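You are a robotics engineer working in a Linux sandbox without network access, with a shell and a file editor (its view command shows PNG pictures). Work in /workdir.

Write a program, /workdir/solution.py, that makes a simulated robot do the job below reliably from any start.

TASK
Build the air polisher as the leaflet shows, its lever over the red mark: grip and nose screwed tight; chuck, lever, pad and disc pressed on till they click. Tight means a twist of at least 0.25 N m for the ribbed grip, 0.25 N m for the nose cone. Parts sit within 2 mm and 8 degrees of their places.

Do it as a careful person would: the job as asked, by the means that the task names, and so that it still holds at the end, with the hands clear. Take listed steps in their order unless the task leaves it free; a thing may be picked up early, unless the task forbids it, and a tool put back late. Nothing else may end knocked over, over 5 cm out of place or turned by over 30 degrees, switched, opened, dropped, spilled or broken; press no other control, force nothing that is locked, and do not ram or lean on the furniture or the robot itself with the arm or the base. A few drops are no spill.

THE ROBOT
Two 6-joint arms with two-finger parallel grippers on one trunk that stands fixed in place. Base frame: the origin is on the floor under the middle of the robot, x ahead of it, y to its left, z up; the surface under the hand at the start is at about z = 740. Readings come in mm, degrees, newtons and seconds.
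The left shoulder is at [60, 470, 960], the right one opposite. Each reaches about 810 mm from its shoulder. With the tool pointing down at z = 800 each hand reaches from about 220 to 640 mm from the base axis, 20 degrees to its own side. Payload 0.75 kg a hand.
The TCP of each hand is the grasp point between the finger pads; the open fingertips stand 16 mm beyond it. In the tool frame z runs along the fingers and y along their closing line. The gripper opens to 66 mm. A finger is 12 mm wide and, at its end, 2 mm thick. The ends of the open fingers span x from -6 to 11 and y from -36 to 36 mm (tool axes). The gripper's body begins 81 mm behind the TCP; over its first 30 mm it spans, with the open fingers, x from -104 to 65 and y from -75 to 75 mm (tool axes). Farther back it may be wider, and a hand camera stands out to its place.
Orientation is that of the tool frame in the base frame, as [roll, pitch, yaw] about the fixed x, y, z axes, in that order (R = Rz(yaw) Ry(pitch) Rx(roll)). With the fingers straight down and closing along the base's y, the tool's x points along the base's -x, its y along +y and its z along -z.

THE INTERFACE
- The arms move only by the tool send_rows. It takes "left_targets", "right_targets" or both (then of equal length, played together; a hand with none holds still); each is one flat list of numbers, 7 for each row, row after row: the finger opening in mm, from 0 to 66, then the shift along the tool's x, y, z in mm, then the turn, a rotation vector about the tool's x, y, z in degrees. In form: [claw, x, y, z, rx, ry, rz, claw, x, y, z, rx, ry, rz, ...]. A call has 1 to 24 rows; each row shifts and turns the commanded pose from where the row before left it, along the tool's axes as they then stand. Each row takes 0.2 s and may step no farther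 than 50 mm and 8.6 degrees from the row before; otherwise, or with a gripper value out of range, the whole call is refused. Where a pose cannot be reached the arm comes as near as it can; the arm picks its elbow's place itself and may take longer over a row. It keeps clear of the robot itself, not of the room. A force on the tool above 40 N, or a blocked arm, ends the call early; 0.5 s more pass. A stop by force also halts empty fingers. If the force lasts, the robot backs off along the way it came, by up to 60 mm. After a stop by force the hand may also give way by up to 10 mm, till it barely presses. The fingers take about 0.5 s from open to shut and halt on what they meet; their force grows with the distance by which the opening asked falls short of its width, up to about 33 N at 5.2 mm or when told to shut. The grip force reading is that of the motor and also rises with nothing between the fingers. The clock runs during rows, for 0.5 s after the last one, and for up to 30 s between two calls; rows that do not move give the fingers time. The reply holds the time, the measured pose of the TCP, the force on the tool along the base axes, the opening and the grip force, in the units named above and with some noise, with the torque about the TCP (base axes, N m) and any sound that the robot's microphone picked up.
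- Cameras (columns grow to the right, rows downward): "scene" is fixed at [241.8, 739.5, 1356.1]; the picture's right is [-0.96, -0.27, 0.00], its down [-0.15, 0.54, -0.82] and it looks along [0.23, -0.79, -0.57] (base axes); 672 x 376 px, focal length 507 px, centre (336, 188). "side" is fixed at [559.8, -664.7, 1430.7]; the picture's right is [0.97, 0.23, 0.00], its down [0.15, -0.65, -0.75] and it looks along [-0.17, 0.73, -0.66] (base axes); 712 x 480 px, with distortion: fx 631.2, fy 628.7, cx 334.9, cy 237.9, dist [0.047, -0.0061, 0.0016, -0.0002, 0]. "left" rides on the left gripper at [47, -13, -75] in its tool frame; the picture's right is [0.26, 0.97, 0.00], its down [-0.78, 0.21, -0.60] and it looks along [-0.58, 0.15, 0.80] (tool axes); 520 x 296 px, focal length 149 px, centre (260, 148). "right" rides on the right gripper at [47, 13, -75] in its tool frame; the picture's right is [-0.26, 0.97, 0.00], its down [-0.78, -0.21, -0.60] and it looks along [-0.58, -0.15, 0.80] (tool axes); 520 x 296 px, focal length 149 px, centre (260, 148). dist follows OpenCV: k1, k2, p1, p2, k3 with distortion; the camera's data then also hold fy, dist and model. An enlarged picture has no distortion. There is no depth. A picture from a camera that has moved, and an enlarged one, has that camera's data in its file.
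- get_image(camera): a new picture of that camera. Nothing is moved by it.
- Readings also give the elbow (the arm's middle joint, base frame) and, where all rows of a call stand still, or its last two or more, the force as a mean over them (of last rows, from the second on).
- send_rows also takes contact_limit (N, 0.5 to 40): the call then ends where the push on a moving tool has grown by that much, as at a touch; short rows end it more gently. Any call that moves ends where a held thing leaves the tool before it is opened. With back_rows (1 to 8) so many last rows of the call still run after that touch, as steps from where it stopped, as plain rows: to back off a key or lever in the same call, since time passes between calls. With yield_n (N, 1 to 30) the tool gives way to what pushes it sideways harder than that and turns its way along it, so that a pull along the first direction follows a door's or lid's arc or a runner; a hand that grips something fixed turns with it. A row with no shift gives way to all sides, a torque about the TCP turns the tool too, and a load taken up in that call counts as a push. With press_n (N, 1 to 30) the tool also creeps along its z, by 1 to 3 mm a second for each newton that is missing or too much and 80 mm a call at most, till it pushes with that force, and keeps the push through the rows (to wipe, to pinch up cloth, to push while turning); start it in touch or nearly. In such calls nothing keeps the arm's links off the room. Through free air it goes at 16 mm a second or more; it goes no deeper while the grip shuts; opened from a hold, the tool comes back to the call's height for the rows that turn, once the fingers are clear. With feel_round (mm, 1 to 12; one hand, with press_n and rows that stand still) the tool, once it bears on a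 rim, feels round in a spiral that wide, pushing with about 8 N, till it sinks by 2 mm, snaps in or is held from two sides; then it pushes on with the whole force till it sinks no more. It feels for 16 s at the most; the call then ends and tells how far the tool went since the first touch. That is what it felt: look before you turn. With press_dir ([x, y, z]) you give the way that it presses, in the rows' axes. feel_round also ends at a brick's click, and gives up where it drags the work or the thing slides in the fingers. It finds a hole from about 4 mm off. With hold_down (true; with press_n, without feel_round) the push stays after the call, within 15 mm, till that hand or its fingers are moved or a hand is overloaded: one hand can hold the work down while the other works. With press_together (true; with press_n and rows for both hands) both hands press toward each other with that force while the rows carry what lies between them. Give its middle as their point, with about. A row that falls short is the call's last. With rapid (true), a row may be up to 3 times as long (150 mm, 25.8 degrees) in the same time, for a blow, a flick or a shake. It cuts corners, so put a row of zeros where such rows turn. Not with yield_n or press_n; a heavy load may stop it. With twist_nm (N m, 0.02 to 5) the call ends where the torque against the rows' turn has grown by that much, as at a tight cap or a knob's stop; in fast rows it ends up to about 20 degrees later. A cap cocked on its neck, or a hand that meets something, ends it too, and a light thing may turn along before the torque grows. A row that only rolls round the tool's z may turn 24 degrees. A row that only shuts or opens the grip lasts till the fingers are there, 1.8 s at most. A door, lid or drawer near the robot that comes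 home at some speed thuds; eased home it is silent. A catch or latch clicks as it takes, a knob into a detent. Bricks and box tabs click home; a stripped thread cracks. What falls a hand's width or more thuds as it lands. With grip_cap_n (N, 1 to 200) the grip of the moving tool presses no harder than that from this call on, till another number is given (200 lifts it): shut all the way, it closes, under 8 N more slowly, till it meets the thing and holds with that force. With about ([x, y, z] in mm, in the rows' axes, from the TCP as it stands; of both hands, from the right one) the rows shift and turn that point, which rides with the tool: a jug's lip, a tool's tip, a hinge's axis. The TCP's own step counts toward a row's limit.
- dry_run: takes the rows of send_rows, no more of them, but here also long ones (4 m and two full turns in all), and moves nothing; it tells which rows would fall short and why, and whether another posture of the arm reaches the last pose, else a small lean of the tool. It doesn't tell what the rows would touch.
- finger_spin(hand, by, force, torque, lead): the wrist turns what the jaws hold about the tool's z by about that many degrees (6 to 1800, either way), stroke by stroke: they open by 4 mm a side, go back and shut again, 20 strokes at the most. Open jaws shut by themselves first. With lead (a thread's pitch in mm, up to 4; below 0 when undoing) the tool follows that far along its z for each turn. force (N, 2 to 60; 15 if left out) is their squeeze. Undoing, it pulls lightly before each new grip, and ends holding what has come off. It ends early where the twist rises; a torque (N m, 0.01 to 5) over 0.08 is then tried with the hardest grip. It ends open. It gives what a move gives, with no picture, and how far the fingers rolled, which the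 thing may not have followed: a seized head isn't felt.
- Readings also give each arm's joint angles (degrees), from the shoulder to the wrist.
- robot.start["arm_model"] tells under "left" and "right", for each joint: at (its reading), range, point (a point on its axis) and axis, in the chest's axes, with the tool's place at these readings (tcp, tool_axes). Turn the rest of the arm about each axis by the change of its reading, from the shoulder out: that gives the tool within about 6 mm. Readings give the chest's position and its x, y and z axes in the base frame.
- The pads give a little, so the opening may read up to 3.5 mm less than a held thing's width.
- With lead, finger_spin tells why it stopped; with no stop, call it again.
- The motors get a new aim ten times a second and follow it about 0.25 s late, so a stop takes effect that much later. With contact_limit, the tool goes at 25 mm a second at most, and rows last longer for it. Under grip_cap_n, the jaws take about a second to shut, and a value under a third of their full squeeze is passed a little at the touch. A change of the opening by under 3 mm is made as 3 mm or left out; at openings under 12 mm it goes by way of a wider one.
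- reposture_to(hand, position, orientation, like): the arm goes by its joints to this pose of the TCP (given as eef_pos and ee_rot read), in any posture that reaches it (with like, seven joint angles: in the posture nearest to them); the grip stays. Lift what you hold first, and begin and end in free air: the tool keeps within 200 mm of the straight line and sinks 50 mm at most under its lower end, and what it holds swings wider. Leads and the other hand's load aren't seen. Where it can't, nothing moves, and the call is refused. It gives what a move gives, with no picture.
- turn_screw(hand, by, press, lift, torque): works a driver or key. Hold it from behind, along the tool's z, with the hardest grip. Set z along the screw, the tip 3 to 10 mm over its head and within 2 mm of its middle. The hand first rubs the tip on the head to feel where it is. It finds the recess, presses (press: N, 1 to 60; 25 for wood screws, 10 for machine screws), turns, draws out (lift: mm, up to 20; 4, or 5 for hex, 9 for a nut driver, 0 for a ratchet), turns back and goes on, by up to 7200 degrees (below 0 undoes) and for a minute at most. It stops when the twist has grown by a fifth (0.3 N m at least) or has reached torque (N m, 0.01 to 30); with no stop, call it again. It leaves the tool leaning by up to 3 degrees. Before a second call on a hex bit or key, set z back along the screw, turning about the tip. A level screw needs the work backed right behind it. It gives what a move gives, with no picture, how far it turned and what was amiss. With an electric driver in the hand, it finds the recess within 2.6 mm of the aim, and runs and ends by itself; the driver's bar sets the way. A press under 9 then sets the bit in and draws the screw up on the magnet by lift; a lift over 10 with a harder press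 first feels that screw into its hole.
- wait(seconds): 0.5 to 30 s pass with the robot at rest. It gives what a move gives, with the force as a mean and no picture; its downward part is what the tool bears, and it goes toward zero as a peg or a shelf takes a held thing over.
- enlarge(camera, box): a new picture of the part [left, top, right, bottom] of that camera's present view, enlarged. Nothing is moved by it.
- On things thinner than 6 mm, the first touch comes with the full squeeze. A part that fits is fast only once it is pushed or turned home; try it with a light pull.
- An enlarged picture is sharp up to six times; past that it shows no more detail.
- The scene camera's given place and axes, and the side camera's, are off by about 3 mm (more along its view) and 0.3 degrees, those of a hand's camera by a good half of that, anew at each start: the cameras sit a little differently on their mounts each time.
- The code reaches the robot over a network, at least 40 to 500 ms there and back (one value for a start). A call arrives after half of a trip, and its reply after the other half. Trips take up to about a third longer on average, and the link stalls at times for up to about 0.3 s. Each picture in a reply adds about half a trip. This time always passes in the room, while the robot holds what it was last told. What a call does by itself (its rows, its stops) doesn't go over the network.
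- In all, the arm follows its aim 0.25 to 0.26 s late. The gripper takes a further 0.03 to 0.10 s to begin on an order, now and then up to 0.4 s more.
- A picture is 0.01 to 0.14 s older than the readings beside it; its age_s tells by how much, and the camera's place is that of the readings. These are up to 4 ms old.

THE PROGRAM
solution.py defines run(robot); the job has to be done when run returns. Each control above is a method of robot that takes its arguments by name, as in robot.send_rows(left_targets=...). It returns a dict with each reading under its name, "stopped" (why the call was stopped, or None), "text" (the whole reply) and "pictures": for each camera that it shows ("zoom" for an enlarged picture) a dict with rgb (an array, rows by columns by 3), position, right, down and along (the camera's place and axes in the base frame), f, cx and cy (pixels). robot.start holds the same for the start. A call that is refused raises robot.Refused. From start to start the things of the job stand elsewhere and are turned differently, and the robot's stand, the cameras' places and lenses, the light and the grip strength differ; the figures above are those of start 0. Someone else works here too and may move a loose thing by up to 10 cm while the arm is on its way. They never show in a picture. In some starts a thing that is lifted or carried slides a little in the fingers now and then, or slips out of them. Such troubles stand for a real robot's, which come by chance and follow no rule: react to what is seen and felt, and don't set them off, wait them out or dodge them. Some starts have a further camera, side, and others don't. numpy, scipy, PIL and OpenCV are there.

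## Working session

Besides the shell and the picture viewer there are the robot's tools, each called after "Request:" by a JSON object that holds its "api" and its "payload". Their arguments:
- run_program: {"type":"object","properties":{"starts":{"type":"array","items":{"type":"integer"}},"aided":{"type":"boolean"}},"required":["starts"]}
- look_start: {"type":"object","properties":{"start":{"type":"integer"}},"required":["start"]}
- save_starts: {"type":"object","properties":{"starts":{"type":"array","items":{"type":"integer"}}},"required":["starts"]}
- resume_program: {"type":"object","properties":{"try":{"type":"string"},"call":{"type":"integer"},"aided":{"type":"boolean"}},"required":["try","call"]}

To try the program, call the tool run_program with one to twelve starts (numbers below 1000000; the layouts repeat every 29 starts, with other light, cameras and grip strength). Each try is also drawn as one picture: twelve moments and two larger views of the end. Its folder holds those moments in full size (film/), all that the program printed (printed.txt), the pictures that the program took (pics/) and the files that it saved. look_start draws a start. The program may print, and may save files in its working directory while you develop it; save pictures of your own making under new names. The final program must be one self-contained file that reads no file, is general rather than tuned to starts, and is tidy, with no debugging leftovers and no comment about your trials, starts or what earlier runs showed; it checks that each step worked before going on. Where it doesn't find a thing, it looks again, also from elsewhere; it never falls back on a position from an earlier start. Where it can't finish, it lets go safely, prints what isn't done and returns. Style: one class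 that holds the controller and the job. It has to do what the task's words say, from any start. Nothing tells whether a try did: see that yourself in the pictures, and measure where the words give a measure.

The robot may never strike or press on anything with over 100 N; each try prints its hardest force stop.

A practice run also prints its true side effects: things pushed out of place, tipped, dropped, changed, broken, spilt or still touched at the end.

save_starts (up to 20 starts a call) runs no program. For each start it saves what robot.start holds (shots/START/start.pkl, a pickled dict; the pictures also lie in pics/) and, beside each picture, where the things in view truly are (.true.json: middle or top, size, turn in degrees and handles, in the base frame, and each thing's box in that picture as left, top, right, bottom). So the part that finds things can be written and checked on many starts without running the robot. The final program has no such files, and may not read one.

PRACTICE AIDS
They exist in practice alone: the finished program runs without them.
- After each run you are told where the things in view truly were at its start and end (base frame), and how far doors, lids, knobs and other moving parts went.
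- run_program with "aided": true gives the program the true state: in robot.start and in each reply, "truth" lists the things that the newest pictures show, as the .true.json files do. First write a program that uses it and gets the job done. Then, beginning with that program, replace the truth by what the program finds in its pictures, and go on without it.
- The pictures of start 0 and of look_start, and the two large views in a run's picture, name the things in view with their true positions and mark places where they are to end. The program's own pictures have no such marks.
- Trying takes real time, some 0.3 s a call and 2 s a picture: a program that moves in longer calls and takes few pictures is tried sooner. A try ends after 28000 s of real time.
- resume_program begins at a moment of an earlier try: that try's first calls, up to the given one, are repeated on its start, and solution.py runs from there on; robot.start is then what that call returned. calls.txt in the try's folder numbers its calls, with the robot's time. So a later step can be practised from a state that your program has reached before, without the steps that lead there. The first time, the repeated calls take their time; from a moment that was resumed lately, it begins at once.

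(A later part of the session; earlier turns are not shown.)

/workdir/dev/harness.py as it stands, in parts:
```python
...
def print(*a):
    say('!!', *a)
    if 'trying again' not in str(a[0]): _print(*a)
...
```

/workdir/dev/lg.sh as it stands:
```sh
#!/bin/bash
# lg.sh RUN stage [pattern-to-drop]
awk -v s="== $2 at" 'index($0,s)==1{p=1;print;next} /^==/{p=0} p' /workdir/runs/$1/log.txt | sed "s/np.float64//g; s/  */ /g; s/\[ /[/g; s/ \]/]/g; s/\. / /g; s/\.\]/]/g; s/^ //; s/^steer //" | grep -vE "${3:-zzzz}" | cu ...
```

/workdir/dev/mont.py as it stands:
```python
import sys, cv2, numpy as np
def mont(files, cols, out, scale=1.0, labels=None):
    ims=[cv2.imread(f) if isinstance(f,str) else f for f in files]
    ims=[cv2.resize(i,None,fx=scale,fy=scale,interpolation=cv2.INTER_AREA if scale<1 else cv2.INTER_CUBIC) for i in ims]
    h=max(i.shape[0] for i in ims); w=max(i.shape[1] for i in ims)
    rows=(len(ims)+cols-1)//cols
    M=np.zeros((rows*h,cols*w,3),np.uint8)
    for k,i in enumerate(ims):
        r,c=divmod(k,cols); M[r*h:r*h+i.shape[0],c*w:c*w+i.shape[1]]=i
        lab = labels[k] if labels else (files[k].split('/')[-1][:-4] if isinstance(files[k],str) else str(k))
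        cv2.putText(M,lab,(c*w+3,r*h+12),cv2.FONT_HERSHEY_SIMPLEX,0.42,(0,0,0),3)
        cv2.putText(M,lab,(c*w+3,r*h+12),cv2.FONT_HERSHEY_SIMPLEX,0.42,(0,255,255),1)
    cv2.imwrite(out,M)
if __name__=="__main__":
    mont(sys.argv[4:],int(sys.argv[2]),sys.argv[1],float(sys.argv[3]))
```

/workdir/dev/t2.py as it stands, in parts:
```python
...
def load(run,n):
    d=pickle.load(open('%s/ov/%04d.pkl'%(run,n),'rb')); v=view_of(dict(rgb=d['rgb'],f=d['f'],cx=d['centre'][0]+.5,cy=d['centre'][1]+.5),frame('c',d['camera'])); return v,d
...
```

```bash
cd /workdir && cat src/d_sight.py; sed -n 1,170p src/b_shapes.py
```

```text
# ---------------------------------------------------------------- fitting shapes to pictures

BINS = 8


def frame(name, local, parent=None, form=None):
    """A rigid thing: its pose in its parent, and its shape if it has one."""
    return SimpleNamespace(name=name, local=local, parent=parent, form=form, slot=None, lost=False, strayed=False)


def world(thing):
    return thing.local if thing.parent is None else world(thing.parent) @ thing.local


def lineage(thing):
    return [] if thing is None else [thing] + lineage(thing.parent)


def middle(thing):
    return carry(world(thing), middle_of(thing.form))


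def skin_of(thing):
    return carry(world(thing), thing.form.skin)


def top_of(thing):
    return skin_of(thing)[:, 2].max()


def level_spread(thing, shift, angle):
    """A covariance of a thing's pose, along the base axes and about its middle."""
    return spread(shift, angle, pose(middle_of(thing.form), world(thing)[:3, :3].T))


def among(thing, things):
    return any(thing is each for each in things)


def count_of(samples):
    return sum(len(sample.points) for sample in samples)


def view_of(picture, camera):
    """A picture made ready for fitting: colour gradients, and edge strength by direction."""
    image = cv2.GaussianBlur(np.asarray(picture["rgb"], np.float32), (0, 0), 0.9)
    gx, gy = (cv2.Sobel(image, cv2.CV_32F, *order, scale=0.125) for order in ((1, 0), (0, 1)))
    xx, yy, xy = ((a * b).mean(axis=2) for a, b in ((gx, gx), (gy, gy), (gx, gy)))
    floor = 0.7 + 1.5 * np.sqrt(np.median(xx + yy)) + 0.012 * cv2.blur(image.mean(axis=2), (7, 7))
    tensor = np.dstack([xx - yy, 2 * xy]) / (floor ** 2)[..., None]
    return SimpleNamespace(camera=camera, f=float(picture["f"]), rgb=picture["rgb"], gx=gx, gy=gy, floor=floor,
                           centre=np.array([picture["cx"], picture["cy"]]) - 0.5, size=np.array(image.shape[1::-1]),
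                           tensor=tensor, maps={})


def edge_maps(view, blur):
    """For each direction, how near each pixel is to an edge of that direction."""
    if blur not in view.maps:
        layers = []
        for angle in np.arange(BINS) * 2 * np.pi / BINS:
            along = view.tensor @ np.float32([np.cos(angle), np.sin(angle)])
            power = np.maximum(2.5 * along - 1.5 * np.linalg.norm(view.tensor, axis=2), 0)
            layer = cv2.GaussianBlur(1 - 1 / np.sqrt(1 + 0.5 * power), (0, 0), blur)
            layers.append(layer - cv2.GaussianBlur(layer, (0, 0), 2 * blur + 3))
        view.maps[blur] = np.pad(np.array(layers) * np.hypot(1, blur / 1.5), ((0, 0), (1, 1), (1, 1)))
    return view.maps[blur]


def project(view, points):
    local = carry(inverse(world(view.camera)), points)
    return local[..., :2] / np.maximum(local[..., 2:], 1e-3) * view.f + view.centre, local[..., 2]


def ray_of(view, pixels):
    camera = world(view.camera)
    flat = (np.asarray(pixels, float) - view.centre) / view.f
    return camera[:3, 3], flat @ camera[:3, :2].T + camera[:3, 2]


def redness(view, point):
    """By what share of its brightness red exceeds green around a point."""
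    red, green, blue = cv2.getRectSubPix(np.float32(view.rgb), (3, 3), tuple(project(view, point)[0])).mean(axis=(0, 1))
    return (red - green) / (red + green + blue + 1)


def visible_edges(view, things, covers, pitch=4.0, margin=0):
    """Samples, about pitch pixels apart, of those edges of the things that the view should show."""
    eye = world(view.camera)[:3, 3]
    samples = []
    for thing in things:
        place = world(thing)
        points, tangents, outward, labels = outline_of(thing.form, carry(inverse(place), eye))
        pixels, depth = project(view, carry(place, points))
        length = np.linalg.norm(project(view, carry(place, points + tangents * SPACING))[0] - pixels, axis=1)
        keep = (depth > 20) & (pixels > 2 - margin).all(axis=1) & (pixels < view.size - 3 + margin).all(axis=1)
        keep &= np.diff(np.floor(np.cumsum(np.minimum(length, pitch)) / pitch), prepend=0) > 0
        keep = np.flatnonzero(keep)
        lifted = carry(place, points + 0.25 * outward)
        for cover in [thing] + [each for each in covers if each is not thing]:
            if len(keep):
                back = inverse(world(cover))
                keep = keep[~hides(cover.form, carry(back, lifted[keep]), carry(back, eye))]
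        if len(keep):
            samples.append(SimpleNamespace(view=view, thing=thing, points=points[keep], tangents=tangents[keep],
                                           labels=labels[keep]))
    return samples


def linearise(sample, free):
    """Pixels, edge normals, depths, and how the pixels move with each free frame's twist."""
    view, place = sample.view, world(sample.thing)
    camera = world(view.camera)
    points = carry(place, sample.points)
    pixels, depth = project(view, points)
    flat = (pixels - view.centre) / view.f
    gain = (camera[:3, :2].T[None] - flat[:, :, None] * camera[:3, 2]) * (view.f / depth)[:, None, None]
    along = unit(np.einsum("nij,nj->ni", gain, sample.tangents @ place[:3, :3].T))
    jacobian = np.zeros((len(points), 2, 6 * len(free)))
    carried, seeing = lineage(sample.thing), lineage(view.camera)
    for index, thing in enumerate(free):
        sign = among(thing, carried) - among(thing, seeing)
        if sign:
            axes = world(thing)
            local = gain @ axes[:3, :3]
            jacobian[:, :, 6 * index:6 * index + 3] = sign * local
            jacobian[:, :, 6 * index + 3:6 * index + 6] = sign * np.cross(carry(inverse(axes), points)[:, None], local)
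    return pixels, along[:, ::-1] * (1, -1), depth, jacobian


def nearest_edges(view, pixels, normals, reach):
    """Along each normal: the offset of the likeliest edge in the picture and its strength (0 to 1)."""
    offsets = np.arange(-np.ceil(reach * 2 + 1.5), np.ceil(reach * 2 + 1.5) + 0.1, 0.5)
    tangents = normals[:, ::-1] * (1, -1)
    gx = gy = 0
    for slide in (-1.2, 1.2):
        spots = (pixels + slide * tangents)[:, None] + offsets[:, None] * normals[:, None]
        u, v = np.float32(spots[..., 0]), np.float32(spots[..., 1])
        gx = gx + 0.5 * cv2.remap(view.gx, u, v, cv2.INTER_CUBIC)
        gy = gy + 0.5 * cv2.remap(view.gy, u, v, cv2.INTER_CUBIC)
    across = ((gx * normals[:, :1, None] + gy * normals[:, 1:, None]) ** 2).mean(axis=2)
    along = ((gx * tangents[:, :1, None] + gy * tangents[:, 1:, None]) ** 2).mean(axis=2)
    floor = cv2.remap(view.floor, u, v, cv2.INTER_LINEAR, borderMode=cv2.BORDER_REPLICATE)
    strength = 1 - 1 / np.sqrt(1 + 0.5 * np.maximum(across - 4 * along, 0) / floor ** 2)
    size = np.sqrt(across)
    before, middle, after = size[:, :-2], size[:, 1:-1], size[:, 2:]
    peak = (middle > before) & (middle >= after)
    exact = offsets[1:-1] + 0.25 * (before - after) / np.minimum(before - 2 * middle + after, -1e-9)
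    strength = np.where(peak, strength[:, 1:-1], 0)
    best = np.argmax(strength * size[:, 1:-1] ** 0.25 * np.exp(-0.5 * (exact / reach) ** 2), axis=1)
    rows = np.arange(len(best))
    return np.where(strength[rows, best] > 0, exact[rows, best], 0), strength[rows, best]


def nudge(free, twists):
    for thing, twist in zip(free, np.reshape(twists, (-1, 6))):
        thing.local = thing.local @ step_of(twist)


def edge_noise(view, depth):
    """Pixels by which one sample may be off; neighbours err together, which the factor allows for."""
    return 2.5 * np.hypot(0.35, 0.1 * view.f / depth)


def refine(samples, free, priors, cov, reaches):
    """Gauss-Newton on the free frames, from their priors and the edges; gives the joint covariance."""
    stiffness = np.linalg.inv(cov)
    for reach in reaches:
        offset = np.concatenate([twist_between(prior, thing.local) for prior, thing in zip(priors, free)])
        rows = [(np.zeros((0, len(offset))), np.zeros(0), np.zeros(0), np.zeros(0))]
        for sample in samples:
            pixels, normals, depth, jacobian = linearise(sample, free)
            width = np.maximum(reach, 0.2 * sample.view.f / np.median(depth))
            gap, strength = nearest_edges(sample.view, pixels, normals, width)
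            rows.append((np.einsum("ni,nij->nj", normals, jacobian), gap,
                         strength / edge_noise(sample.view, depth) ** 2, np.full(len(gap), width)))
        slope, gap, trust, width = (np.concatenate(column) for column in zip(*rows))
        change = np.zeros(len(offset))
        for _ in range(3):
            weight = trust / (1 + ((gap - slope @ change) / (0.9 * width)) ** 2) ** 2
            normal = stiffness + slope.T @ (slope * weight[:, None])
            change = np.linalg.solve(normal, slope.T @ (weight * gap) - stiffness @ offset)
        nudge(free, change)
    return np.linalg.inv(normal)


def agreement(samples):
    """Per sample: how well an edge in the picture bears it out (0 to 1)."""
    scores = [np.zeros(0)]
    for sample in samples:
        pixels, normals, depth, _ = linearise(sample, [])
        width = max(1.0, 0.3 * sample.view.f / np.median(depth))
        gap, strength = nearest_edges(sample.view, pixels, normals, width)
        scores.append(strength * np.exp(-0.5 * (gap / width) ** 2))
    return np.concatenate(scores)


def search(samples, free, cov, tries=3):
    """Moves the free frames to where the samples of one view fit best, within their uncertainty."""
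    view = samples[0].view
    pixels, normals, _, jacobian = (np.concatenate(column) for column in zip(*(linearise(s, free) for s in samples)))
    every = slice(None, None, len(pixels) // 350 + 1)
    pixels, normals, jacobian = pixels[every], normals[every], jacobian[every]
    bins = np.rint(np.arctan2(normals[:, 1], normals[:, 0]) / np.pi * BINS).astype(int) % BINS
    root = np.linalg.cholesky(cov)
    moves = (jacobian @ root).reshape(2 * len(pixels), -1)
    powers, modes = np.linalg.eigh(moves.T @ moves / len(pixels))
    modes, sizes = modes.T[powers > 0.16][::-1], np.sqrt(powers[powers > 0.16])[::-1]
    if not len(sizes):
        return
    moves = np.float32(moves @ modes.T)
    chance = np.random.default_rng(0)

    def merit(guesses, blur):
        spots = (np.float32(guesses) @ moves.T).reshape(len(guesses), -1, 2) + np.float32(pixels + 1.5)
        u, v = (np.clip(spots[..., k], 0, view.size[k] + 1).astype(np.int32) for k in (0, 1))
        return edge_maps(view, blur)[bins, v, u].mean(axis=1) - 0.002 * (guesses ** 2).sum(axis=1)

    blur = float(np.clip(np.rint(max(sizes[0] / 8, sizes[min(2, len(sizes) - 1)] / 3)), 2, 5))
    guesses = chance.standard_normal((5000, len(sizes))) * np.where(sizes > 0.5 * sizes[0], 1.6, 1.0)
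    guesses[0] = 0
    guesses = guesses[np.argsort(-merit(guesses, blur))]
    priors, results = [thing.local for thing in free], []
    for _ in range(tries):
        best = guesses[0]
        guesses = guesses[np.linalg.norm((guesses - best) * sizes, axis=1) > 2.5 * blur]
        for level in (blur, blur, 2.0, 2.0, 1.0, 1.0):
            crowd = best + chance.standard_normal((300, len(sizes))) * np.minimum(0.8 * level / sizes, 0.8)
            crowd[0] = best
            best = crowd[np.argsort(-merit(crowd, level))[:8]].mean(axis=0)
        nudge(free, root @ modes.T @ best)
        refine(samples, free, priors, cov, (3, 2, 1.5, 1))
        offset = np.concatenate([twist_between(prior, thing.local) for prior, thing in zip(priors, free)])
        doubt = 0.002 * (np.linalg.solve(root, offset) ** 2).sum()
        results.append((agreement(samples).mean() - doubt, [thing.local for thing in free]))
        for thing, prior in zip(free, priors):
            thing.local = prior
        if not len(guesses):
            break
    for thing, local in zip(free, max(results, key=lambda result: result[0])[1]):
        thing.local = local


def blank_out(view, things, covers, height):
    """Wipes from a view the edges of known things, and all that the covers hide of a level plane."""
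    pixels = np.stack(np.meshgrid(*(np.arange(0, size, 2) for size in view.size)), axis=-1)
    eye, rays = ray_of(view, pixels.reshape(-1, 2))
    floor = eye + rays * (height - eye[2]) / np.minimum(rays[:, 2:], -0.05)
    backs = [inverse(world(cover)) for cover in covers]
    mask = np.any([hides(cover.form, carry(back, floor), carry(back, eye)) for cover, back in zip(covers, backs)], axis=0)
    mask = cv2.resize(np.uint8(mask).reshape(pixels.shape[:2]), tuple(view.size.tolist()), interpolation=cv2.INTER_NEAREST)
    for sample in visible_edges(view, things, covers, pitch=1.0):
        mask[tuple(np.rint(linearise(sample, [])[0]).astype(int).T[::-1])] = 1
    mask = cv2.dilate(mask, np.ones((5, 5), np.uint8)) > 0
    view.tensor[mask], view.gx[mask], view.gy[mask], view.maps = 0, 0, 0, {}


def scan(view, root, things, centre, radius, yaws, keep=4, rest=np.eye(4)):
    """Merits and likely poses of a frame with its things, in a resting pose within a radius of the centre."""
    back = inverse(world(view.camera))
    scale = view.f / max(carry(back, centre)[2], 80)
    blur = float(np.clip(np.rint(radius * scale / 60), 1, 3))
    stride = 1.3 * blur / scale
    ticks = np.arange(-radius, radius + stride, stride)
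    shifts = np.stack(np.meshgrid(ticks, ticks, [0.0]), axis=-1).reshape(-1, 3)
    shifts = shifts[np.linalg.norm(shifts, axis=1) <= radius]
    layers, moved = edge_maps(view, blur), np.float32(shifts @ back[:3, :3].T)
    kept, parent, merits = root.local, np.eye(4) if root.parent is None else world(root.parent), []
    for yaw in yaws:
        root.local = inverse(parent) @ pose(centre, yaw=yaw) @ rest
        samples = visible_edges(view, things, things, margin=1000)
        points = np.concatenate([carry(back @ world(sample.thing), sample.points) for sample in samples])
        normals = np.concatenate([linearise(sample, [])[1] for sample in samples])
        every = slice(None, None, len(points) // 200 + 1)
        bins = np.rint(np.arctan2(normals[every, 1], normals[every, 0]) / np.pi * BINS).astype(int) % BINS
        x, y, z = (moved[:, None, k] + np.float32(points[every, k]) for k in range(3))
        gain = np.float32(view.f) / np.maximum(z, 1)
        u, v = (np.clip(each * gain + np.float32(view.centre[k] + 1.5), 0, view.size[k] + 1).astype(np.int32)
                for k, each in enumerate((x, y)))
        merits.append(layers[bins, v, u].mean(axis=1))
    root.local, merits, found = kept, np.array(merits), []
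    for _ in range(keep):
        row, column = np.unravel_index(np.argmax(merits), merits.shape)
        found.append((merits[row, column], pose(centre + shifts[column], yaw=yaws[row]) @ rest))
        merits[np.ix_(abs(wrap(yaws - yaws[row])) < 15 * DEG, np.linalg.norm(shifts - shifts[column], axis=1) < 4 * stride)] = -1
    return found


# ---------------------------------------------------------------- shapes

SPACING = 0.6


def piece(curves=(), hulls=()):
    """Curves and flanks are looked for in pictures; bands and hulls hide what lies behind them; the skin is kept clear of."""
    return SimpleNamespace(curves=list(curves), hulls=list(hulls), flanks=[], bands=[], skin=[])


def arc(radius, z, outward=(0, 1), centre=(0, 0)):
    angle = np.linspace(0, 2 * np.pi, int(2 * np.pi * radius / SPACING), endpoint=False)
    radial = np.stack([np.cos(angle), np.sin(angle), 0 * angle], axis=1)
    return radial * radius + (*centre, z), np.cross(UP, radial), radial * outward[0] + UP * outward[1]


def segment(start, end, outward):
    start, end = np.asarray(start, float), np.asarray(end, float)
    count = max(2, int(np.linalg.norm(end - start) / SPACING))
    points = start + np.outer((np.arange(count) + 0.5) / count, end - start)
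    return points, np.tile(unit(end - start), (count, 1)), np.tile(unit(np.asarray(outward, float)), (count, 1))


def lathe(profile, plain=(), unseen=()):
    """A turned body from its (radius, z) corners, counter-clockwise.

    Corners listed in plain show no edge, and neither do the outlines that begin at those in unseen.
    """
    corners = np.array(profile, float)
    ahead = np.roll(corners, -1, axis=0)
    normals = unit((ahead - corners)[:, ::-1] * (1, -1))
    made = piece()
    for index, (corner, following) in enumerate(zip(corners, ahead)):
        if corner[0] > 0 and index not in plain:
            made.curves.append(arc(*corner, outward=unit(normals[index] + normals[index - 1])))
        if corner[0] > 0 or following[0] > 0:
            made.bands.append((*corner, *following))
            for radius, z in np.linspace(corner, following, int(np.linalg.norm(following - corner) / 8) + 1, endpoint=False):
                made.skin += [heading(angle) * radius + UP * z for angle in np.arange(0, 360, 15 if radius > 10 else 45) * DEG]
        if normals[index, 0] > 0.5 and following[1] - corner[1] > 2 and index not in unseen:
            made.flanks.append((*corner, *following))
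    return made


def block(corners, seen=lambda start, end: True):
    """A convex body from its corners; seen picks the edges that show."""
    hull = ConvexHull(np.array(corners, float))
    made = piece(hulls=[np.unique(hull.equations.round(6), axis=0)])
    for face, neighbours in enumerate(hull.neighbors):
        for slot, other in enumerate(neighbours):
            normals = hull.equations[[face, other], :3]
            start, end = hull.points[np.delete(hull.simplices[face], slot)]
            if other > face and normals[0] @ normals[1] < 0.9:
                made.skin += list(np.linspace(start, end, int(np.linalg.norm(end - start) / 6) + 2))
                made.curves += [segment(start, end, normals.sum(axis=0))] * bool(seen(start, end))
    return made


def prism(outline, low, high, **options):
    return block([(x, y, z) for x, y in outline for z in (low, high)], **options)


def rectangle(x0, x1, y0, y1):
    return [(x0, y0), (x1, y0), (x1, y1), (x0, y1)]


def hexagon(flats, centre=(0, 0), start=0.0):
    return [centre + heading(start + k * np.pi / 3)[:2] * flats / np.sqrt(3) for k in range(6)]


def mark(outline, z, closed=True):
    """Lines drawn on a face that looks up."""
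    pairs = list(zip(outline, [*outline[1:], outline[0]]))[:None if closed else -1]
    return piece([segment((*start, z), (*end, z), UP) for start, end in pairs])


def hole(radius, z, centre, facing=1):
    return piece([arc(radius, z, (0, facing), centre)])


def shape(*pieces):
    curves = [curve for each in pieces for curve in each.curves]
    columns = [np.concatenate([np.zeros((0, 3))] + [curve[k] for curve in curves]) for k in range(3)]
    return SimpleNamespace(
        points=columns[0], tangents=columns[1], outward=columns[2],
        labels=np.repeat(np.arange(len(curves)), [len(curve[0]) for curve in curves]), curves=len(curves),
        flanks=[flank for each in pieces for flank in each.flanks],
        bands=np.array([band for each in pieces for band in each.bands]).reshape(-1, 4),
        hulls=[hull for each in pieces for hull in each.hulls],
        skin=np.reshape([point for each in pieces for point in each.skin], (-1, 3)))


def gaps_to(form, points):
    """About how far each point is from the convex bodies of a shape; negative inside."""
    return np.min([(points @ planes[:, :3].T + planes[:, 3]).max(axis=1) for planes in form.hulls], axis=0)


def middle_of(form):
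    return (form.skin.min(axis=0) + form.skin.max(axis=0)) / 2


def size_of(form):
    return np.ptp(form.skin, axis=0).max()


def resting_poses(form, flat, even):
    """The poses in which a shape can lie still, with its middle over the origin of the floor.

    A flat one can lie on its sides too; an even one looks the same when it is turned over.
    """
    centre = middle_of(form)
    hull = ConvexHull(form.skin[:, ::2].round(1))
    turns = [(side * np.pi / 2, 0, 0) for side in (-1, 1)[even:] if flat]
    for (x, z, offset), ends in zip(hull.equations, hull.points[hull.simplices]):
        reach, height = (ends - centre[::2]) @ (z, -x), -offset - centre[::2] @ (x, z)
        repeated = (even and z > 0.01) or ((even or not flat) and x < -0.01)
        if reach.min() < 2 and reach.max() > -2 and np.ptp(reach) > 0.5 * height and not repeated:
            turns.append((0, np.arctan2(x, -z), 0))
    return [pose((*(-rotation @ centre)[:2], -(form.skin @ rotation[2]).min()), rotation) for rotation in map(turn, turns)]


def outline_of(form, eye):
    """Points, tangents, outward directions and curve numbers of all edges, for an eye in the shape's frame."""
    found = [(form.points, form.tangents, form.outward, form.labels)]
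    for index, (r0, z0, r1, z1) in enumerate(form.flanks):
        slope = (r1 - r0) / (z1 - z0)
        cosine = (r0 + slope * (eye[2] - z0)) / max(np.hypot(*eye[:2]), 1e-6)
        for side in (-1, 1) if abs(cosine) < 1 else ():
            radial = heading(np.arctan2(eye[1], eye[0]) + side * np.arccos(cosine))
            line = segment(radial * r0 + UP * z0, radial * r1 + UP * z1, radial - UP * slope)
            found.append((*line, np.full(len(line[0]), form.curves + index)))
    return [np.concatenate(column) for column in zip(*found)]


def hides(form, points, eye):
    """Whether the shape lies between each point and the eye (all in the shape's frame)."""
    rays = eye - points
    hidden = np.zeros(len(points), bool)
    with np.errstate(all="ignore"):
        for planes in form.hulls:
            rate = rays @ planes[:, :3].T
            reach = -(points @ planes[:, :3].T + planes[:, 3]) / rate
            enter = np.where(rate < 0, reach, 0).max(axis=1)
            hidden |= np.maximum(enter, 0) < np.minimum(np.where(rate >= 0, reach, 1).min(axis=1), 1)
        if len(form.bands):
            flat = (rays[:, :2] ** 2).sum(axis=1)
            lead = (rays[:, :2] * points[:, :2]).sum(axis=1)
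            square = (points[:, :2] ** 2).sum(axis=1)
            near = np.flatnonzero(square - lead ** 2 / flat < form.bands[:, 0].max() ** 2)
            flat, lead, square, z, climb = (each[near, None] for each in (flat, lead, square, points[:, 2], rays[:, 2]))
            r0, z0, r1, z1 = form.bands.T
            slope = (r1 - r0) / np.where(z1 == z0, 1, z1 - z0)
            radius = r0 + slope * (z - z0)
            a, b, c = flat - (slope * climb) ** 2, lead - radius * slope * climb, square - radius ** 2
            t = (z0 - z) / climb
            span = np.sqrt(square + 2 * t * lead + t * t * flat)
            hit = (z1 == z0) & (t > 0) & (t < 1) & ((span - r0) * (span - r1) <= 0)
            for sign in (-1, 1):
                t = (-b + sign * np.sqrt(b * b - a * c)) / a
                hit |= (z1 != z0) & (t > 0) & (t < 1) & ((z + t * climb - z0) * (z + t * climb - z1) <= 0)
            hidden[near] |= hit.any(axis=1)
    return hidden
```

```bash
cd /workdir && sed -n 395,430p runs/034_start8/log.txt | cut -c1-220; python - <<'E'
import pickle,numpy as np
s=pickle.load(open('shots/0/start.pkl','rb'))
print(s['arm_model']['left'])
print(s.keys())
E
sed -n 450,470p runs/034_start8/calls.txt | cut -c1-250
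```

```text
        steer #446 l [-0.1  0.9 -0.8] -> [-0.2  0.9 -0.9] F [-0.5, 0.0, 7.5]
    settle 3 calls [-0.23  0.9  -0.87]
    grip #447 l 0.0 46.8
        steer #448 l [  0.   0. -18.] -> [ 2.8 -2.   3. ] F [-1.4, 1.0, -5.5]
    travel #449 r [ 308. -240.  980.] off [-0.  1.  1.] q [ 54. -13. 123. -25.  51.  56.]
    travel #451 l [379.  61. 919.] off [-1.  1. -3.] q [53. 23. 88. -3. 48.  0.]
      refit upper plate #452L n=213 0.54 #453R n=184 0.53 ('kept0', [153, 149]) 
      guess upper plate #452L n=213 0.54 #453R n=187 0.53 0 [153, 140, 139, 141, 138, 139, 136, 138, 138, 136, 138, 140, 139, 140, 136, 138, 139, 137, 139, 138] at [380.  61. 901.] tilt 0 yaw -2
  HELD [ 1.04 -0.21  0.78] [-0.35  0.73  0.08]
RESULT upper plate:ok1
   #455 left hand out of reach, approached as far as the arm can: row 8 (row 8: the arm can't take that pose from this posture; short by 14.0 mm and 0.0 degrees)
    travel #455 l [380. 340. 772.] off [-0. -3. 19.] q [ 24.  13. 140.  -8.   0.   7.]
        steer #456 l [-0.2 -3.2  9. ] -> [-1.5 -4.7  1.7] F [0.5, -0.3, 1.6]
        steer #457 l [-1.5 -4.7  7.3] -> [ 1.1 -0.2  2.2] F [0.7, -0.8, 0.5]
        steer #458 l [ 1.1 -0.2  6.1] -> [-0.6 -0.6  0.4] F [-0.8, 0.5, 2.6]
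        steer #459 l [-0.6 -0.6  7.4] -> [-0.4  0.5 -0.3] F [0.1, -0.3, 2.9]
        steer #460 l [-0.4  0.5  3.9] -> [-0.8  0.8 -0.2] F [-1.0, 0.7, 2.4]
    grip #462 l 62.8 62.8
   #463 left hand out of reach, approached as far as the arm can: row 1 (row 1: the arm can't take that pose from this posture; short by 6.0 mm and 0.0 degrees)
    grip #464 l 66.0 65.9
  SEEK upper plate [371. 342. 751.]
    travel #465 r [ 300. -210.  980.] off [ 0. -0. -0.] q [ 59.  -9. 120. -26.  52.  61.]
   #466 left hand out of reach, approached as far as the arm can: row 4 (row 4: the arm can't take that pose from this posture; short by 7.0 mm and 0.0 degrees)
   #467 left hand out of reach, approached as far as the arm can: row 16 (row 16: joint 4, 6 at its end (1 is at the shoulder); short by 3.0 mm and 0.0 degrees)
    travel #467 l [279. 380. 923.] off [ 16.  -4. -55.] q [ 24. -21. 160. -11.   6.   7.]
   #468 stopped in row 5 (left hand): the arm was blocked; the commanded pose is now the measured one
== drop vane 4 at call 468
   hold left  cost 8.4 lean 20 az 0 world-lean 20 at [-3.4  0.  36. ] spot [ 3.5  0.  12.5] room 20 0s
   #470 left hand out of reach, approached as far as the arm can: row 8 (row 8: joint 6 at its end (1 is at the shoulder); short by 9.0 mm and 2.0 degrees)
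   #471 left hand out of reach, approached as far as the arm can: row 13 (row 13: the arm would meet the robot's body; short by 9.0 mm and 1.0 degrees)
!! vane 4: the left arm's way is not free; trying again
   #472 left hand out of reach, approached as far as the arm can: row 1 (row 1: the arm would meet the robot's body; short by 5.0 mm and 1.0 degrees)
!! vane 4: the left arm's way is not free; trying again
   hold left  cost 18.4 lean 20 az 0 world-lean 20 at [-3.4  0.  36. ] spot [ 3.5  0.  12.5] room 20 0s
   #475 left hand out of reach, approached as far as the arm can: row 22 (row 22: joint 6 at its end (1 is at the shoulder); short by 11.0 mm and 2.0 degrees)
   #476 left hand out of reach, approached as far as the arm can: row 1 (row 1: joint 6 at its end (1 is at the shoulder); short by 14.0 mm and 2.0 degrees)
{'at': [42.21, 13.95, 0.0, 81.33, -0.01, 85.42, 42.1], 'range': [[-175.0, 175.0], [-104.0, 70.0], [0.0, 0.0], [2.0, 178.0], [-175.0, 175.0], [-105.0, 126.0], [-175.0, 175.0]], 'point': [[60.0, 470.0, -48.0], [60.0, 470.0, 0.0], [60.0, 470.0, 0.0], [156.4, 382.6, 276.8], [303.9, 248.8, 258.4], [377.6, 181.9, 249.2], [376.7, 182.8, 144.5]], 'axis': [[0.0, 0.0, -1.0], [0.6718, 0.7407, 0.0], [0.0, 0.0, 0.0], [0.6718, 0.7407, 0.0], [-0.7376, 0.669, 0.0919], [0.6719, 0.7407, 0.0002], [0.0088, -0.0083, 0.9999]], 'slides': [False, False, False, False, False, False, False], 'tcp': [375.9, 183.6, 49.5], 'tool_axes': [[-1.0, 0.0011, 0.008], [0.0012, 1.0, 0.0083], [-0.008, 0.0083, -0.9999]]}
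dict_keys(['stopped', 'text', 'time', 'left_eef_pos', 'left_ee_rot', 'left_wrist_force', 'left_moment', 'left_grip_width', 'left_gripper_force', 'left_joint angles', 'left_elbow', 'right_eef_pos', 'right_ee_rot', 'right_wrist_force', 'right_moment', 'right_grip_width', 'right_gripper_force', 'right_joint angles', 'right_elbow', 'chest position', 'chest axes', 'pictures', 'arm_model'])
450 702.0 s send_rows
451 705.1 s send_rows
452 705.2 s enlarge
453 705.5 s enlarge
454 711.5 s send_rows
455 713.9 s send_rows
456 715.8 s send_rows
457 717.5 s send_rows
458 719.0 s send_rows
459 720.5 s send_rows
460 721.5 s send_rows
461 722.8 s send_rows
462 723.9 s send_rows
463 724.8 s send_rows
464 725.6 s send_rows
465 727.1 s send_rows
466 728.6 s send_rows
467 732.7 s send_rows
468 734.3 s send_rows
469 736.8 s send_rows
470 739.1 s send_rows
```

```bash
cd /workdir && grep -n "RESULT\|^== \|!!\|SEEK\|FOUND" runs/034_start11/log.txt | cut -c1-160 | head -30; dev/lg.sh 034_start11 "drop rotor" '^settle|^#[0-9]+ [lr] |^fit' 170 | head -70; cat ov.sh
```

```text
1:== survey at call 0, time 0, real 0
19:== drop rotor at call 12
36:  SEEK rotor [500. 172. 892.]
163:!! rotor: the rotor is not to be seen; trying again
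164:  SEEK rotor [500. 172. 892.]
291:!! rotor: the rotor is not to be seen; trying again
292:  SEEK rotor [500. 172. 892.]
419:!! rotor: the rotor is not to be seen; trying again
420:  SEEK rotor [500. 172. 892.]
547:!! rotor: the rotor is not to be seen; trying again
548:  SEEK rotor [500. 172. 892.]
675:!! rotor: the rotor is not to be seen; trying again
676:  SEEK rotor [500. 172. 892.]
803:!! rotor: the rotor is not to be seen; trying again
804:  SEEK rotor [500. 172. 892.]
931:!! rotor: the rotor is not to be seen; trying again
932:  SEEK rotor [500. 172. 892.]
1059:!! rotor: the rotor is not to be seen; trying again
1060:  SEEK rotor [500. 172. 892.]
1187:!! rotor: the rotor is not to be seen; trying again
1188:  SEEK rotor [500. 172. 892.]
1315:!! rotor: the rotor is not to be seen; trying again
1316:  SEEK rotor [500. 172. 892.]
1443:!! rotor: the rotor is not to be seen; trying again
1444:  SEEK rotor [500. 172. 892.]
1571:!! rotor: the rotor is not to be seen; trying again
1572:RESULT rotor:FAIL12
1573:== drop ring at call 2594
1600:  SEEK ring [ 433. -251.  806.]
1615:  FOUND [ 430.6 -249.7  759.5] tilt 1 41s
== drop rotor at call 12
hold left cost 0.8 lean 30 az -10 world-lean 30 at [0 0 66] spot [2.5 0 7] room 20 1s
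travel #13 l [503 173 890] off [-0 1 -1] q [34 23 97 -3 33 4]
refit rotor #14L n=160 0.45 
refit rotor #16L n=232 0.52 
grip #19 l 0.0 7.2
grip #23 l 19.2 19.2
grip #24 l 0.0 0.0
grip #26 l 16.0 15.9
grip #28 l 66.0 65.7
SEEK rotor [500 172 892]
travel #29 r [300 -210 980] off [0 -1 1] q [58 -10 120 -22 55 61]
travel #30 l [417 228 923] off [-0 -1 3] q [34 4 117 -1 34 1]
travel #31 r [375 -10 923] off [-0 -1 -4] q [56 26 85 0 42 3]
refit left board+22 #32L n=727 0.46 
refit left board+22 #33R n=767 0.55 
guess rotor #34L n=188 0.27 #35R n=186 0.03 0 [0] at [527 201 776] tilt 84 yaw 53
guess rotor #36L n=176 0.33 #37R n=153 0.02 0 [11] at [529 198 768] tilt 96 yaw 47
guess rotor #38L n=225 0.28 #39R n=222 0.05 0 [7] at [498 177 769] tilt 103 yaw -148
guess rotor #40L n=226 0.28 #41R n=217 0.03 0 [2] at [498 176 768] tilt 102 yaw -148
guess rotor #42L n=243 0.06 #43R n=202 0.07 0 [-38] at [632 153 755] tilt 90 yaw 90
guess rotor #44L n=214 0.09 #45R n=172 0.06 0 [-27] at [632 150 754] tilt 102 yaw 72
guess rotor #46L n=219 0.08 #47R n=151 0.08 0 [-25] at [632 198 754] tilt 102 yaw 72
guess rotor #48L n=196 0.01 #49R n=107 0.13 0 [-29] at [520 180 771] tilt 102 yaw 54
guess rotor #50L n=176 0.03 #51R n=193 0.29 1 [-35, 4, 2, 1, -1] at [500 183 806] tilt 13 yaw -23
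guess rotor #52L n=197 0.02 #53R n=213 0.08 2 [-46, -43, -41, -41, -41] at [500 172 844] tilt 2 yaw -22
guess rotor #54L n=206 0.05 #55R n=219 0.07 0 [-38, -48, -42, -46] at [500 172 868] tilt 2 yaw -22
travel #56 r [300 -210 980] off [0 1 0] q [58 -9 119 -23 55 61]
travel #57 l [400 179 923] off [0 -1 0] q [49 10 109 -29 47 63]
travel #58 r [375 -10 923] off [0 -2 0] q [56 26 85 -0 43 3]
refit left board+22 #59L n=830 0.52 
refit left board+22 #60R n=777 0.56 
guess rotor #61L n=168 0.29 #62R n=156 0.03 0 [5] at [527 204 774] tilt 92 yaw 50
guess rotor #63L n=146 0.27 #64R n=133 0.01 0 [0] at [533 208 771] tilt 102 yaw 42
guess rotor #65L n=167 0.15 #66R n=143 0.02 0 [-18] at [523 195 771] tilt 102 yaw 30
guess rotor #67L n=205 0.45 #68R n=217 0.12 0 [54] at [500 178 770] tilt 117 yaw -126
guess rotor #69L n=249 0.13 #70R n=204 0.15 0 [-6] at [635 162 755] tilt 90 yaw 90
guess rotor #71L n=250 0.10 #72R n=212 0.12 0 [-19] at [632 153 755] tilt 90 yaw 96
guess rotor #73L n=209 0.44 #74R n=202 0.13 0 [57] at [520 209 785] tilt 64 yaw 67
guess rotor #75L n=222 0.11 #76R n=182 0.10 0 [-17] at [632 150 754] tilt 102 yaw 78
guess rotor #77L n=170 0.04 #78R n=199 0.25 2 [-30, -43, 0, -44, -45] at [497 178 810] tilt 9 yaw -19
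guess rotor #79L n=189 0.06 #80R n=209 0.08 2 [-41, -31, -31, -33, -31] at [500 172 844] tilt 2 yaw -22
guess rotor #81L n=217 0.25 #82R n=206 0.04 3 [-33, -42, -45, 0] at [501 170 905] tilt 20 yaw -21
travel #83 r [300 -210 980] off [-2 1 0] q [58 -9 120 -23 55 62]
travel #85 l [456 262 923] off [-2 1 0] q [19 10 109 28 47 -62]
travel #86 r [375 -10 923] off [-0 1 -0] q [56 26 84 -0 43 3]
refit left board+22 #87L n=750 0.48 
refit left board+22 #88R n=780 0.54 
guess rotor #89L n=184 0.11 #90R n=165 0.03 0 [-25] at [523 189 771] tilt 102 yaw 18
guess rotor #91L n=186 0.11 #92R n=167 0.02 0 [-30] at [519 189 771] tilt 90 yaw 30
guess rotor #93L n=169 0.05 #94R n=212 0.02 0 [-43] at [523 159 771] tilt 102 yaw -54
guess rotor #95L n=228 0.09 #96R n=204 0.04 0 [-36] at [494 174 771] tilt 90 yaw -150
guess rotor #97L n=251 0.01 #98R n=180 0.10 0 [-43] at [632 150 754] tilt 102 yaw 78
guess rotor #99L n=251 0.01 #100R n=182 0.10 0 [-44] at [632 160 754] tilt 102 yaw 78
guess rotor #101L n=240 0.01 #102R n=204 0.14 0 [-34] at [635 164 755] tilt 90 yaw 90
guess rotor #103L n=254 0.01 #104R n=165 0.10 0 [-43] at [632 198 754] tilt 102 yaw 78
guess rotor #105L n=183 0.02 #106R n=199 0.25 3 [-31, -40, -44, -4, -48] at [497 177 810] tilt 9 yaw -20
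guess rotor #107L n=185 0.01 #108R n=207 0.07 1 [-44, -41, -42, -42, -45] at [500 172 836] tilt 2 yaw -22
guess rotor #109L n=194 0.01 #110R n=218 0.07 0 [-44, -52, -48, -51] at [500 172 868] tilt 2 yaw -22
travel #111 r [300 -210 980] off [0 0 -0] q [58 -9 120 -23 55 61]
travel #112 l [560 217 923] off [1 -1 -1] q [27 26 84 0 45 -0]
travel #113 r [501 10 923] off [0 1 -1] q [48 47 47 -0 59 3]
refit left board+22 #114L n=129 0.51 
refit left board+22 #115R n=75 0.52 
guess rotor #116L n=145 0.12 #117R n=172 0.02 0 [-27] at [742 158 754] tilt 102 yaw -6
guess rotor #118L n=189 0.12 #119R n=195 0.04 0 [-27] at [731 158 755] tilt 90 yaw -12
guess rotor #120L n=187 0.13 #121R n=184 0.01 0 [-30] at [744 158 755] tilt 90 yaw -6
guess rotor #122L n=152 0.08 #123R n=186 0.02 0 [-35] at [731 137 754] tilt 102 yaw -18
guess rotor #124L n=175 0.01 #125R n=116 0.26 0 [-11] at [745 240 754] tilt 100 yaw 42
guess rotor #126L n=167 0.04 #127R n=117 0.12 0 [-22] at [709 277 754] tilt 102 yaw 36
#!/bin/bash
# ov.sh RUN scale cols n1 n2 ...
d=$(ls -d /workdir/runs/$1*/ | head -1); s=$2; c=$3; shift 3
python /workdir/dev/mont.py /workdir/dev/m1.png $c $s $(for n in "$@"; do printf "$d/ov/%04d.jpg " $n; done)
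```

```bash
cd /workdir && ./ov.sh 034_start11 0.6 2 32 33 67 68 73 74
```

```text
(no output)
```

View /workdir/dev/m1.png

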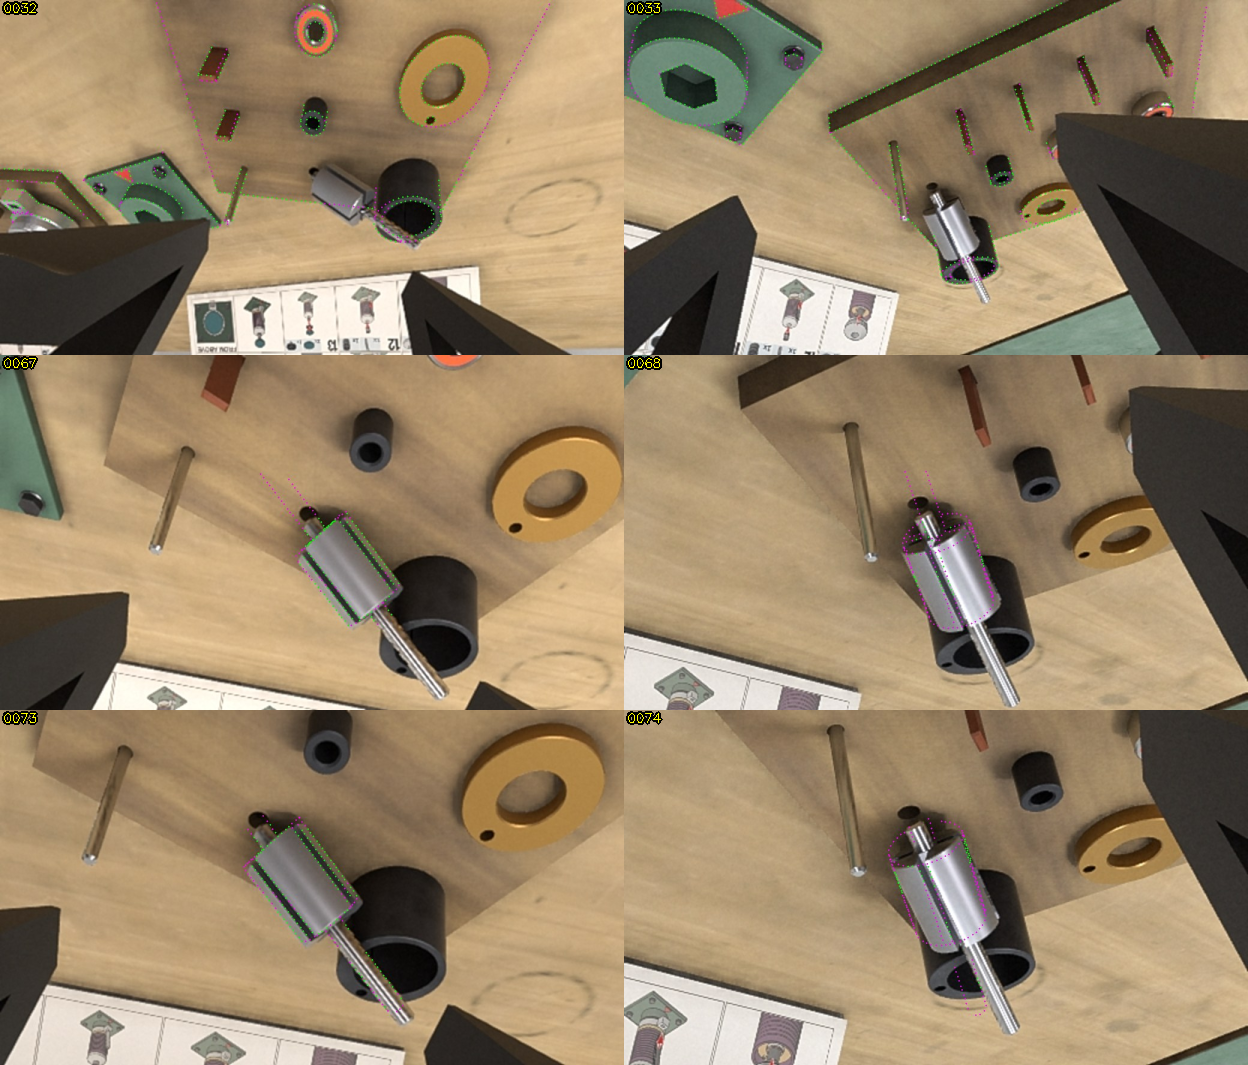

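```bash
cd /workdir && cat dev/held.py; cat dev/ed.py; grep -n "RESULT\|^== \|!!\|SEEK\|FOUND" runs/034_start4/log.txt | cut -c1-160 | head -70
```

```text
# offline see_held on saved views: held.py RUN snap name hand n1 n2
exec(''.join(open(f).read() for f in sorted(__import__('glob').glob('/workdir/src/[a-g]_*.py'))))
import pickle,sys
np.set_printoptions(precision=2,suppress=True)
def restore(run,snap,name,hand,n1,n2,back=(0,0,0)):
    job=Polisher.__new__(Polisher); job.__dict__.update(pickle.load(open(f'/workdir/runs/{run}/snap_{snap}.pkl','rb'))[1]); job.robot=None
    for t in job.things.values(): t.form=SHAPES[t.kind]; t.strayed=False
    arm=job.arms[hand]; views=[]
    for a,n in ((arm,n1),(job.other(arm),n2)):
        d=pickle.load(open('/workdir/runs/%s/ov/%04d.pkl'%(run,n),'rb')); k=0 if a.hand=='left' else 1
        T=d['tools'][k]; a.camera.local=inverse(T)@d['camera']; q=job.posture(a,T); a.angles=q; a.play=inverse(forward(a.chain,q+a.offsets)[0])@inverse(a.base.local)@T; a.tool.local=inverse(a.base.local)@T
        for f,P in zip(a.fingers,d['fingers'][2*k:2*k+2]): f.local=inverse(T)@P
        job.doubt(a.tool,spread(.15,.08))
        views.append(view_of(dict(rgb=d['rgb'],f=d['f'],cx=d['centre'][0]+.5,cy=d['centre'][1]+.5),a.camera))
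    for k,t in job.things.items():
        if k!=name: t.local=d['things'][k][1] if t.parent is None else inverse(d['things'][t.parent.name][1])@d['things'][k][1]
    part=job.things[name]; arm.held=part; arm.hold=hold_of(STEPS[name],np.eye(3),arm=arm); job.hand_over(part,arm.tool,LEVEL,d['things'][name][1]); part.local=shifted(part.local,-np.array(back))
    job.doubt(part,job.slide(arm,(1.8,.35,1.8),(1.1,4,1.1)))
    return job,arm,views
if __name__=='__main__':
    for args in [('033_start0','turn_vane_3','vane 3','left',559,560),('033_start16','chuck','pad','right',1230,1231),('033_start16','chuck','pad','right',1233,1234),('033_start0','chuck','pad','right',1340,1341),('033_start0','chuck','pad','right',1352,1353)]:
        job,arm,views=restore(*args); a=arm.held.local; ad=job.adopt
        job.adopt=lambda o:(print('  ',[(round(x.evidence),round(x.mean,2).item(),round(x.least,2).item()) for x in o]),ad(o))[1]
        job.see_held(arm,views); print(args[2],carry(arm.held.local,arm.hold.held_at)-carry(a,arm.hold.held_at),turn_of(arm.held.local@inverse(a))/DEG,[agreement(visible_edges(v,[arm.held],job.covers(v))).mean().round(2) for v in views])
def edit(p,*pairs):
    p='/workdir/src/'+p if '/' not in p else p
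    s=open(p).read()
    for a,b in pairs:
        assert s.count(a)==1,(s.count(a),a)
        s=s.replace(a,b)
    open(p,'w').write(s)
1:== survey at call 0, time 0, real 0
19:== drop lower bearing at call 12
41:  SEEK lower bearing [470. 160. 843.]
59:  FOUND [467.7 160.6 762.6] tilt 0 47s
77:RESULT lower bearing:ok1
83:  SEEK lower bearing [397. 336. 748.]
101:  FOUND [396.2 334.4 746.1] tilt 1 33s
102:== drop pad at call 111
121:  SEEK pad [ 608. -162.  837.]
128:!! pad: stopped in row 6 (left hand): the force on the tool passed its limit at 42 N (the readings are from after the stop); the commanded pose is now the m
129:  SEEK pad [ 608. -162.  837.]
148:  FOUND [ 605.5 -152.3  764.8] tilt 48 44s
163:!! pad: the left arm's way is not free; trying again
165:!! pad: the left arm's way is not free; trying again
171:RESULT pad:ok3
177:  SEEK pad [403. -60. 757.]
193:  FOUND [412.1 -60.7 751.8] tilt 53 38s
194:== drop lever at call 221
215:  SEEK lever [524. -56. 915.]
237:  FOUND [ 564.1 -143.2  762.3] tilt 92 44s
238:!! lever: the lever is out of reach; trying again
239:  SEEK lever [ 564. -143.  762.]
260:  FOUND [ 701.7 -135.   753.4] tilt 89 35s
261:!! lever: the lever is out of reach; trying again
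262:  SEEK lever [ 702. -135.  753.]
333:  FOUND [882.6  69.4 744.7] tilt 106 185s
334:!! lever: the lever is out of reach; trying again
335:  SEEK lever [883.  69. 745.]
351:  FOUND [999.2  69.8 753.4] tilt 108 37s
352:!! lever: the lever is out of reach; trying again
353:  SEEK lever [999.  70. 753.]
423:  FOUND [962.4 211.3 742.1] tilt 117 163s
424:!! lever: the lever is out of reach; trying again
425:  SEEK lever [962. 211. 742.]
467:  FOUND [893.1 139.5 745.9] tilt 93 101s
468:!! lever: the lever is out of reach; trying again
469:  SEEK lever [893. 139. 746.]
485:  FOUND [967.4  26.3 735.5] tilt 117 34s
486:!! lever: the lever is out of reach; trying again
487:  SEEK lever [967.  26. 735.]
542:  FOUND [1261.2   -7.   741.5] tilt 81 118s
543:!! lever: the lever is out of reach; trying again
544:  SEEK lever [1261.   -7.  742.]
566:  FOUND [1325.4 -126.4  734.2] tilt 81 35s
567:!! lever: the lever is out of reach; trying again
568:  SEEK lever [1325. -126.  734.]
586:  FOUND [1275.1  -32.1  760.7] tilt 94 27s
587:!! lever: the lever is out of reach; trying again
588:  SEEK lever [1275.  -32.  761.]
609:  FOUND [1342.7  -90.9  736.1] tilt 80 28s
610:!! lever: the lever is out of reach; trying again
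611:  SEEK lever [1343.  -91.  736.]
659:  FOUND [1300.6   -7.6  743.4] tilt 82 79s
660:!! lever: the lever is out of reach; trying again
661:RESULT lever:FAIL12
662:== drop vane 1 at call 900
681:  SEEK vane 1 [484. 106. 902.]
706:  FOUND [467.9  97.6 757.6] tilt 90 34s
739:RESULT vane 1:okP1
745:  SEEK vane 1 [ 406. -295.  762.]
762:  FOUND [ 405.8 -294.9  759.4] tilt 0 25s
763:== drop grip at call 1015
784:  SEEK grip [ 650. -234.  898.]
802:  FOUND [ 641.2 -218.5  794.4] tilt 0 43s
819:RESULT grip:ok1
825:  SEEK grip [ 360. -122.  781.]
841:  FOUND [ 357.8 -126.7  778.4] tilt 0 36s
842:== drop rotor at call 1112
864:  SEEK rotor [589. 174. 889.]
990:!! rotor: the rotor is not to be seen; trying again
```

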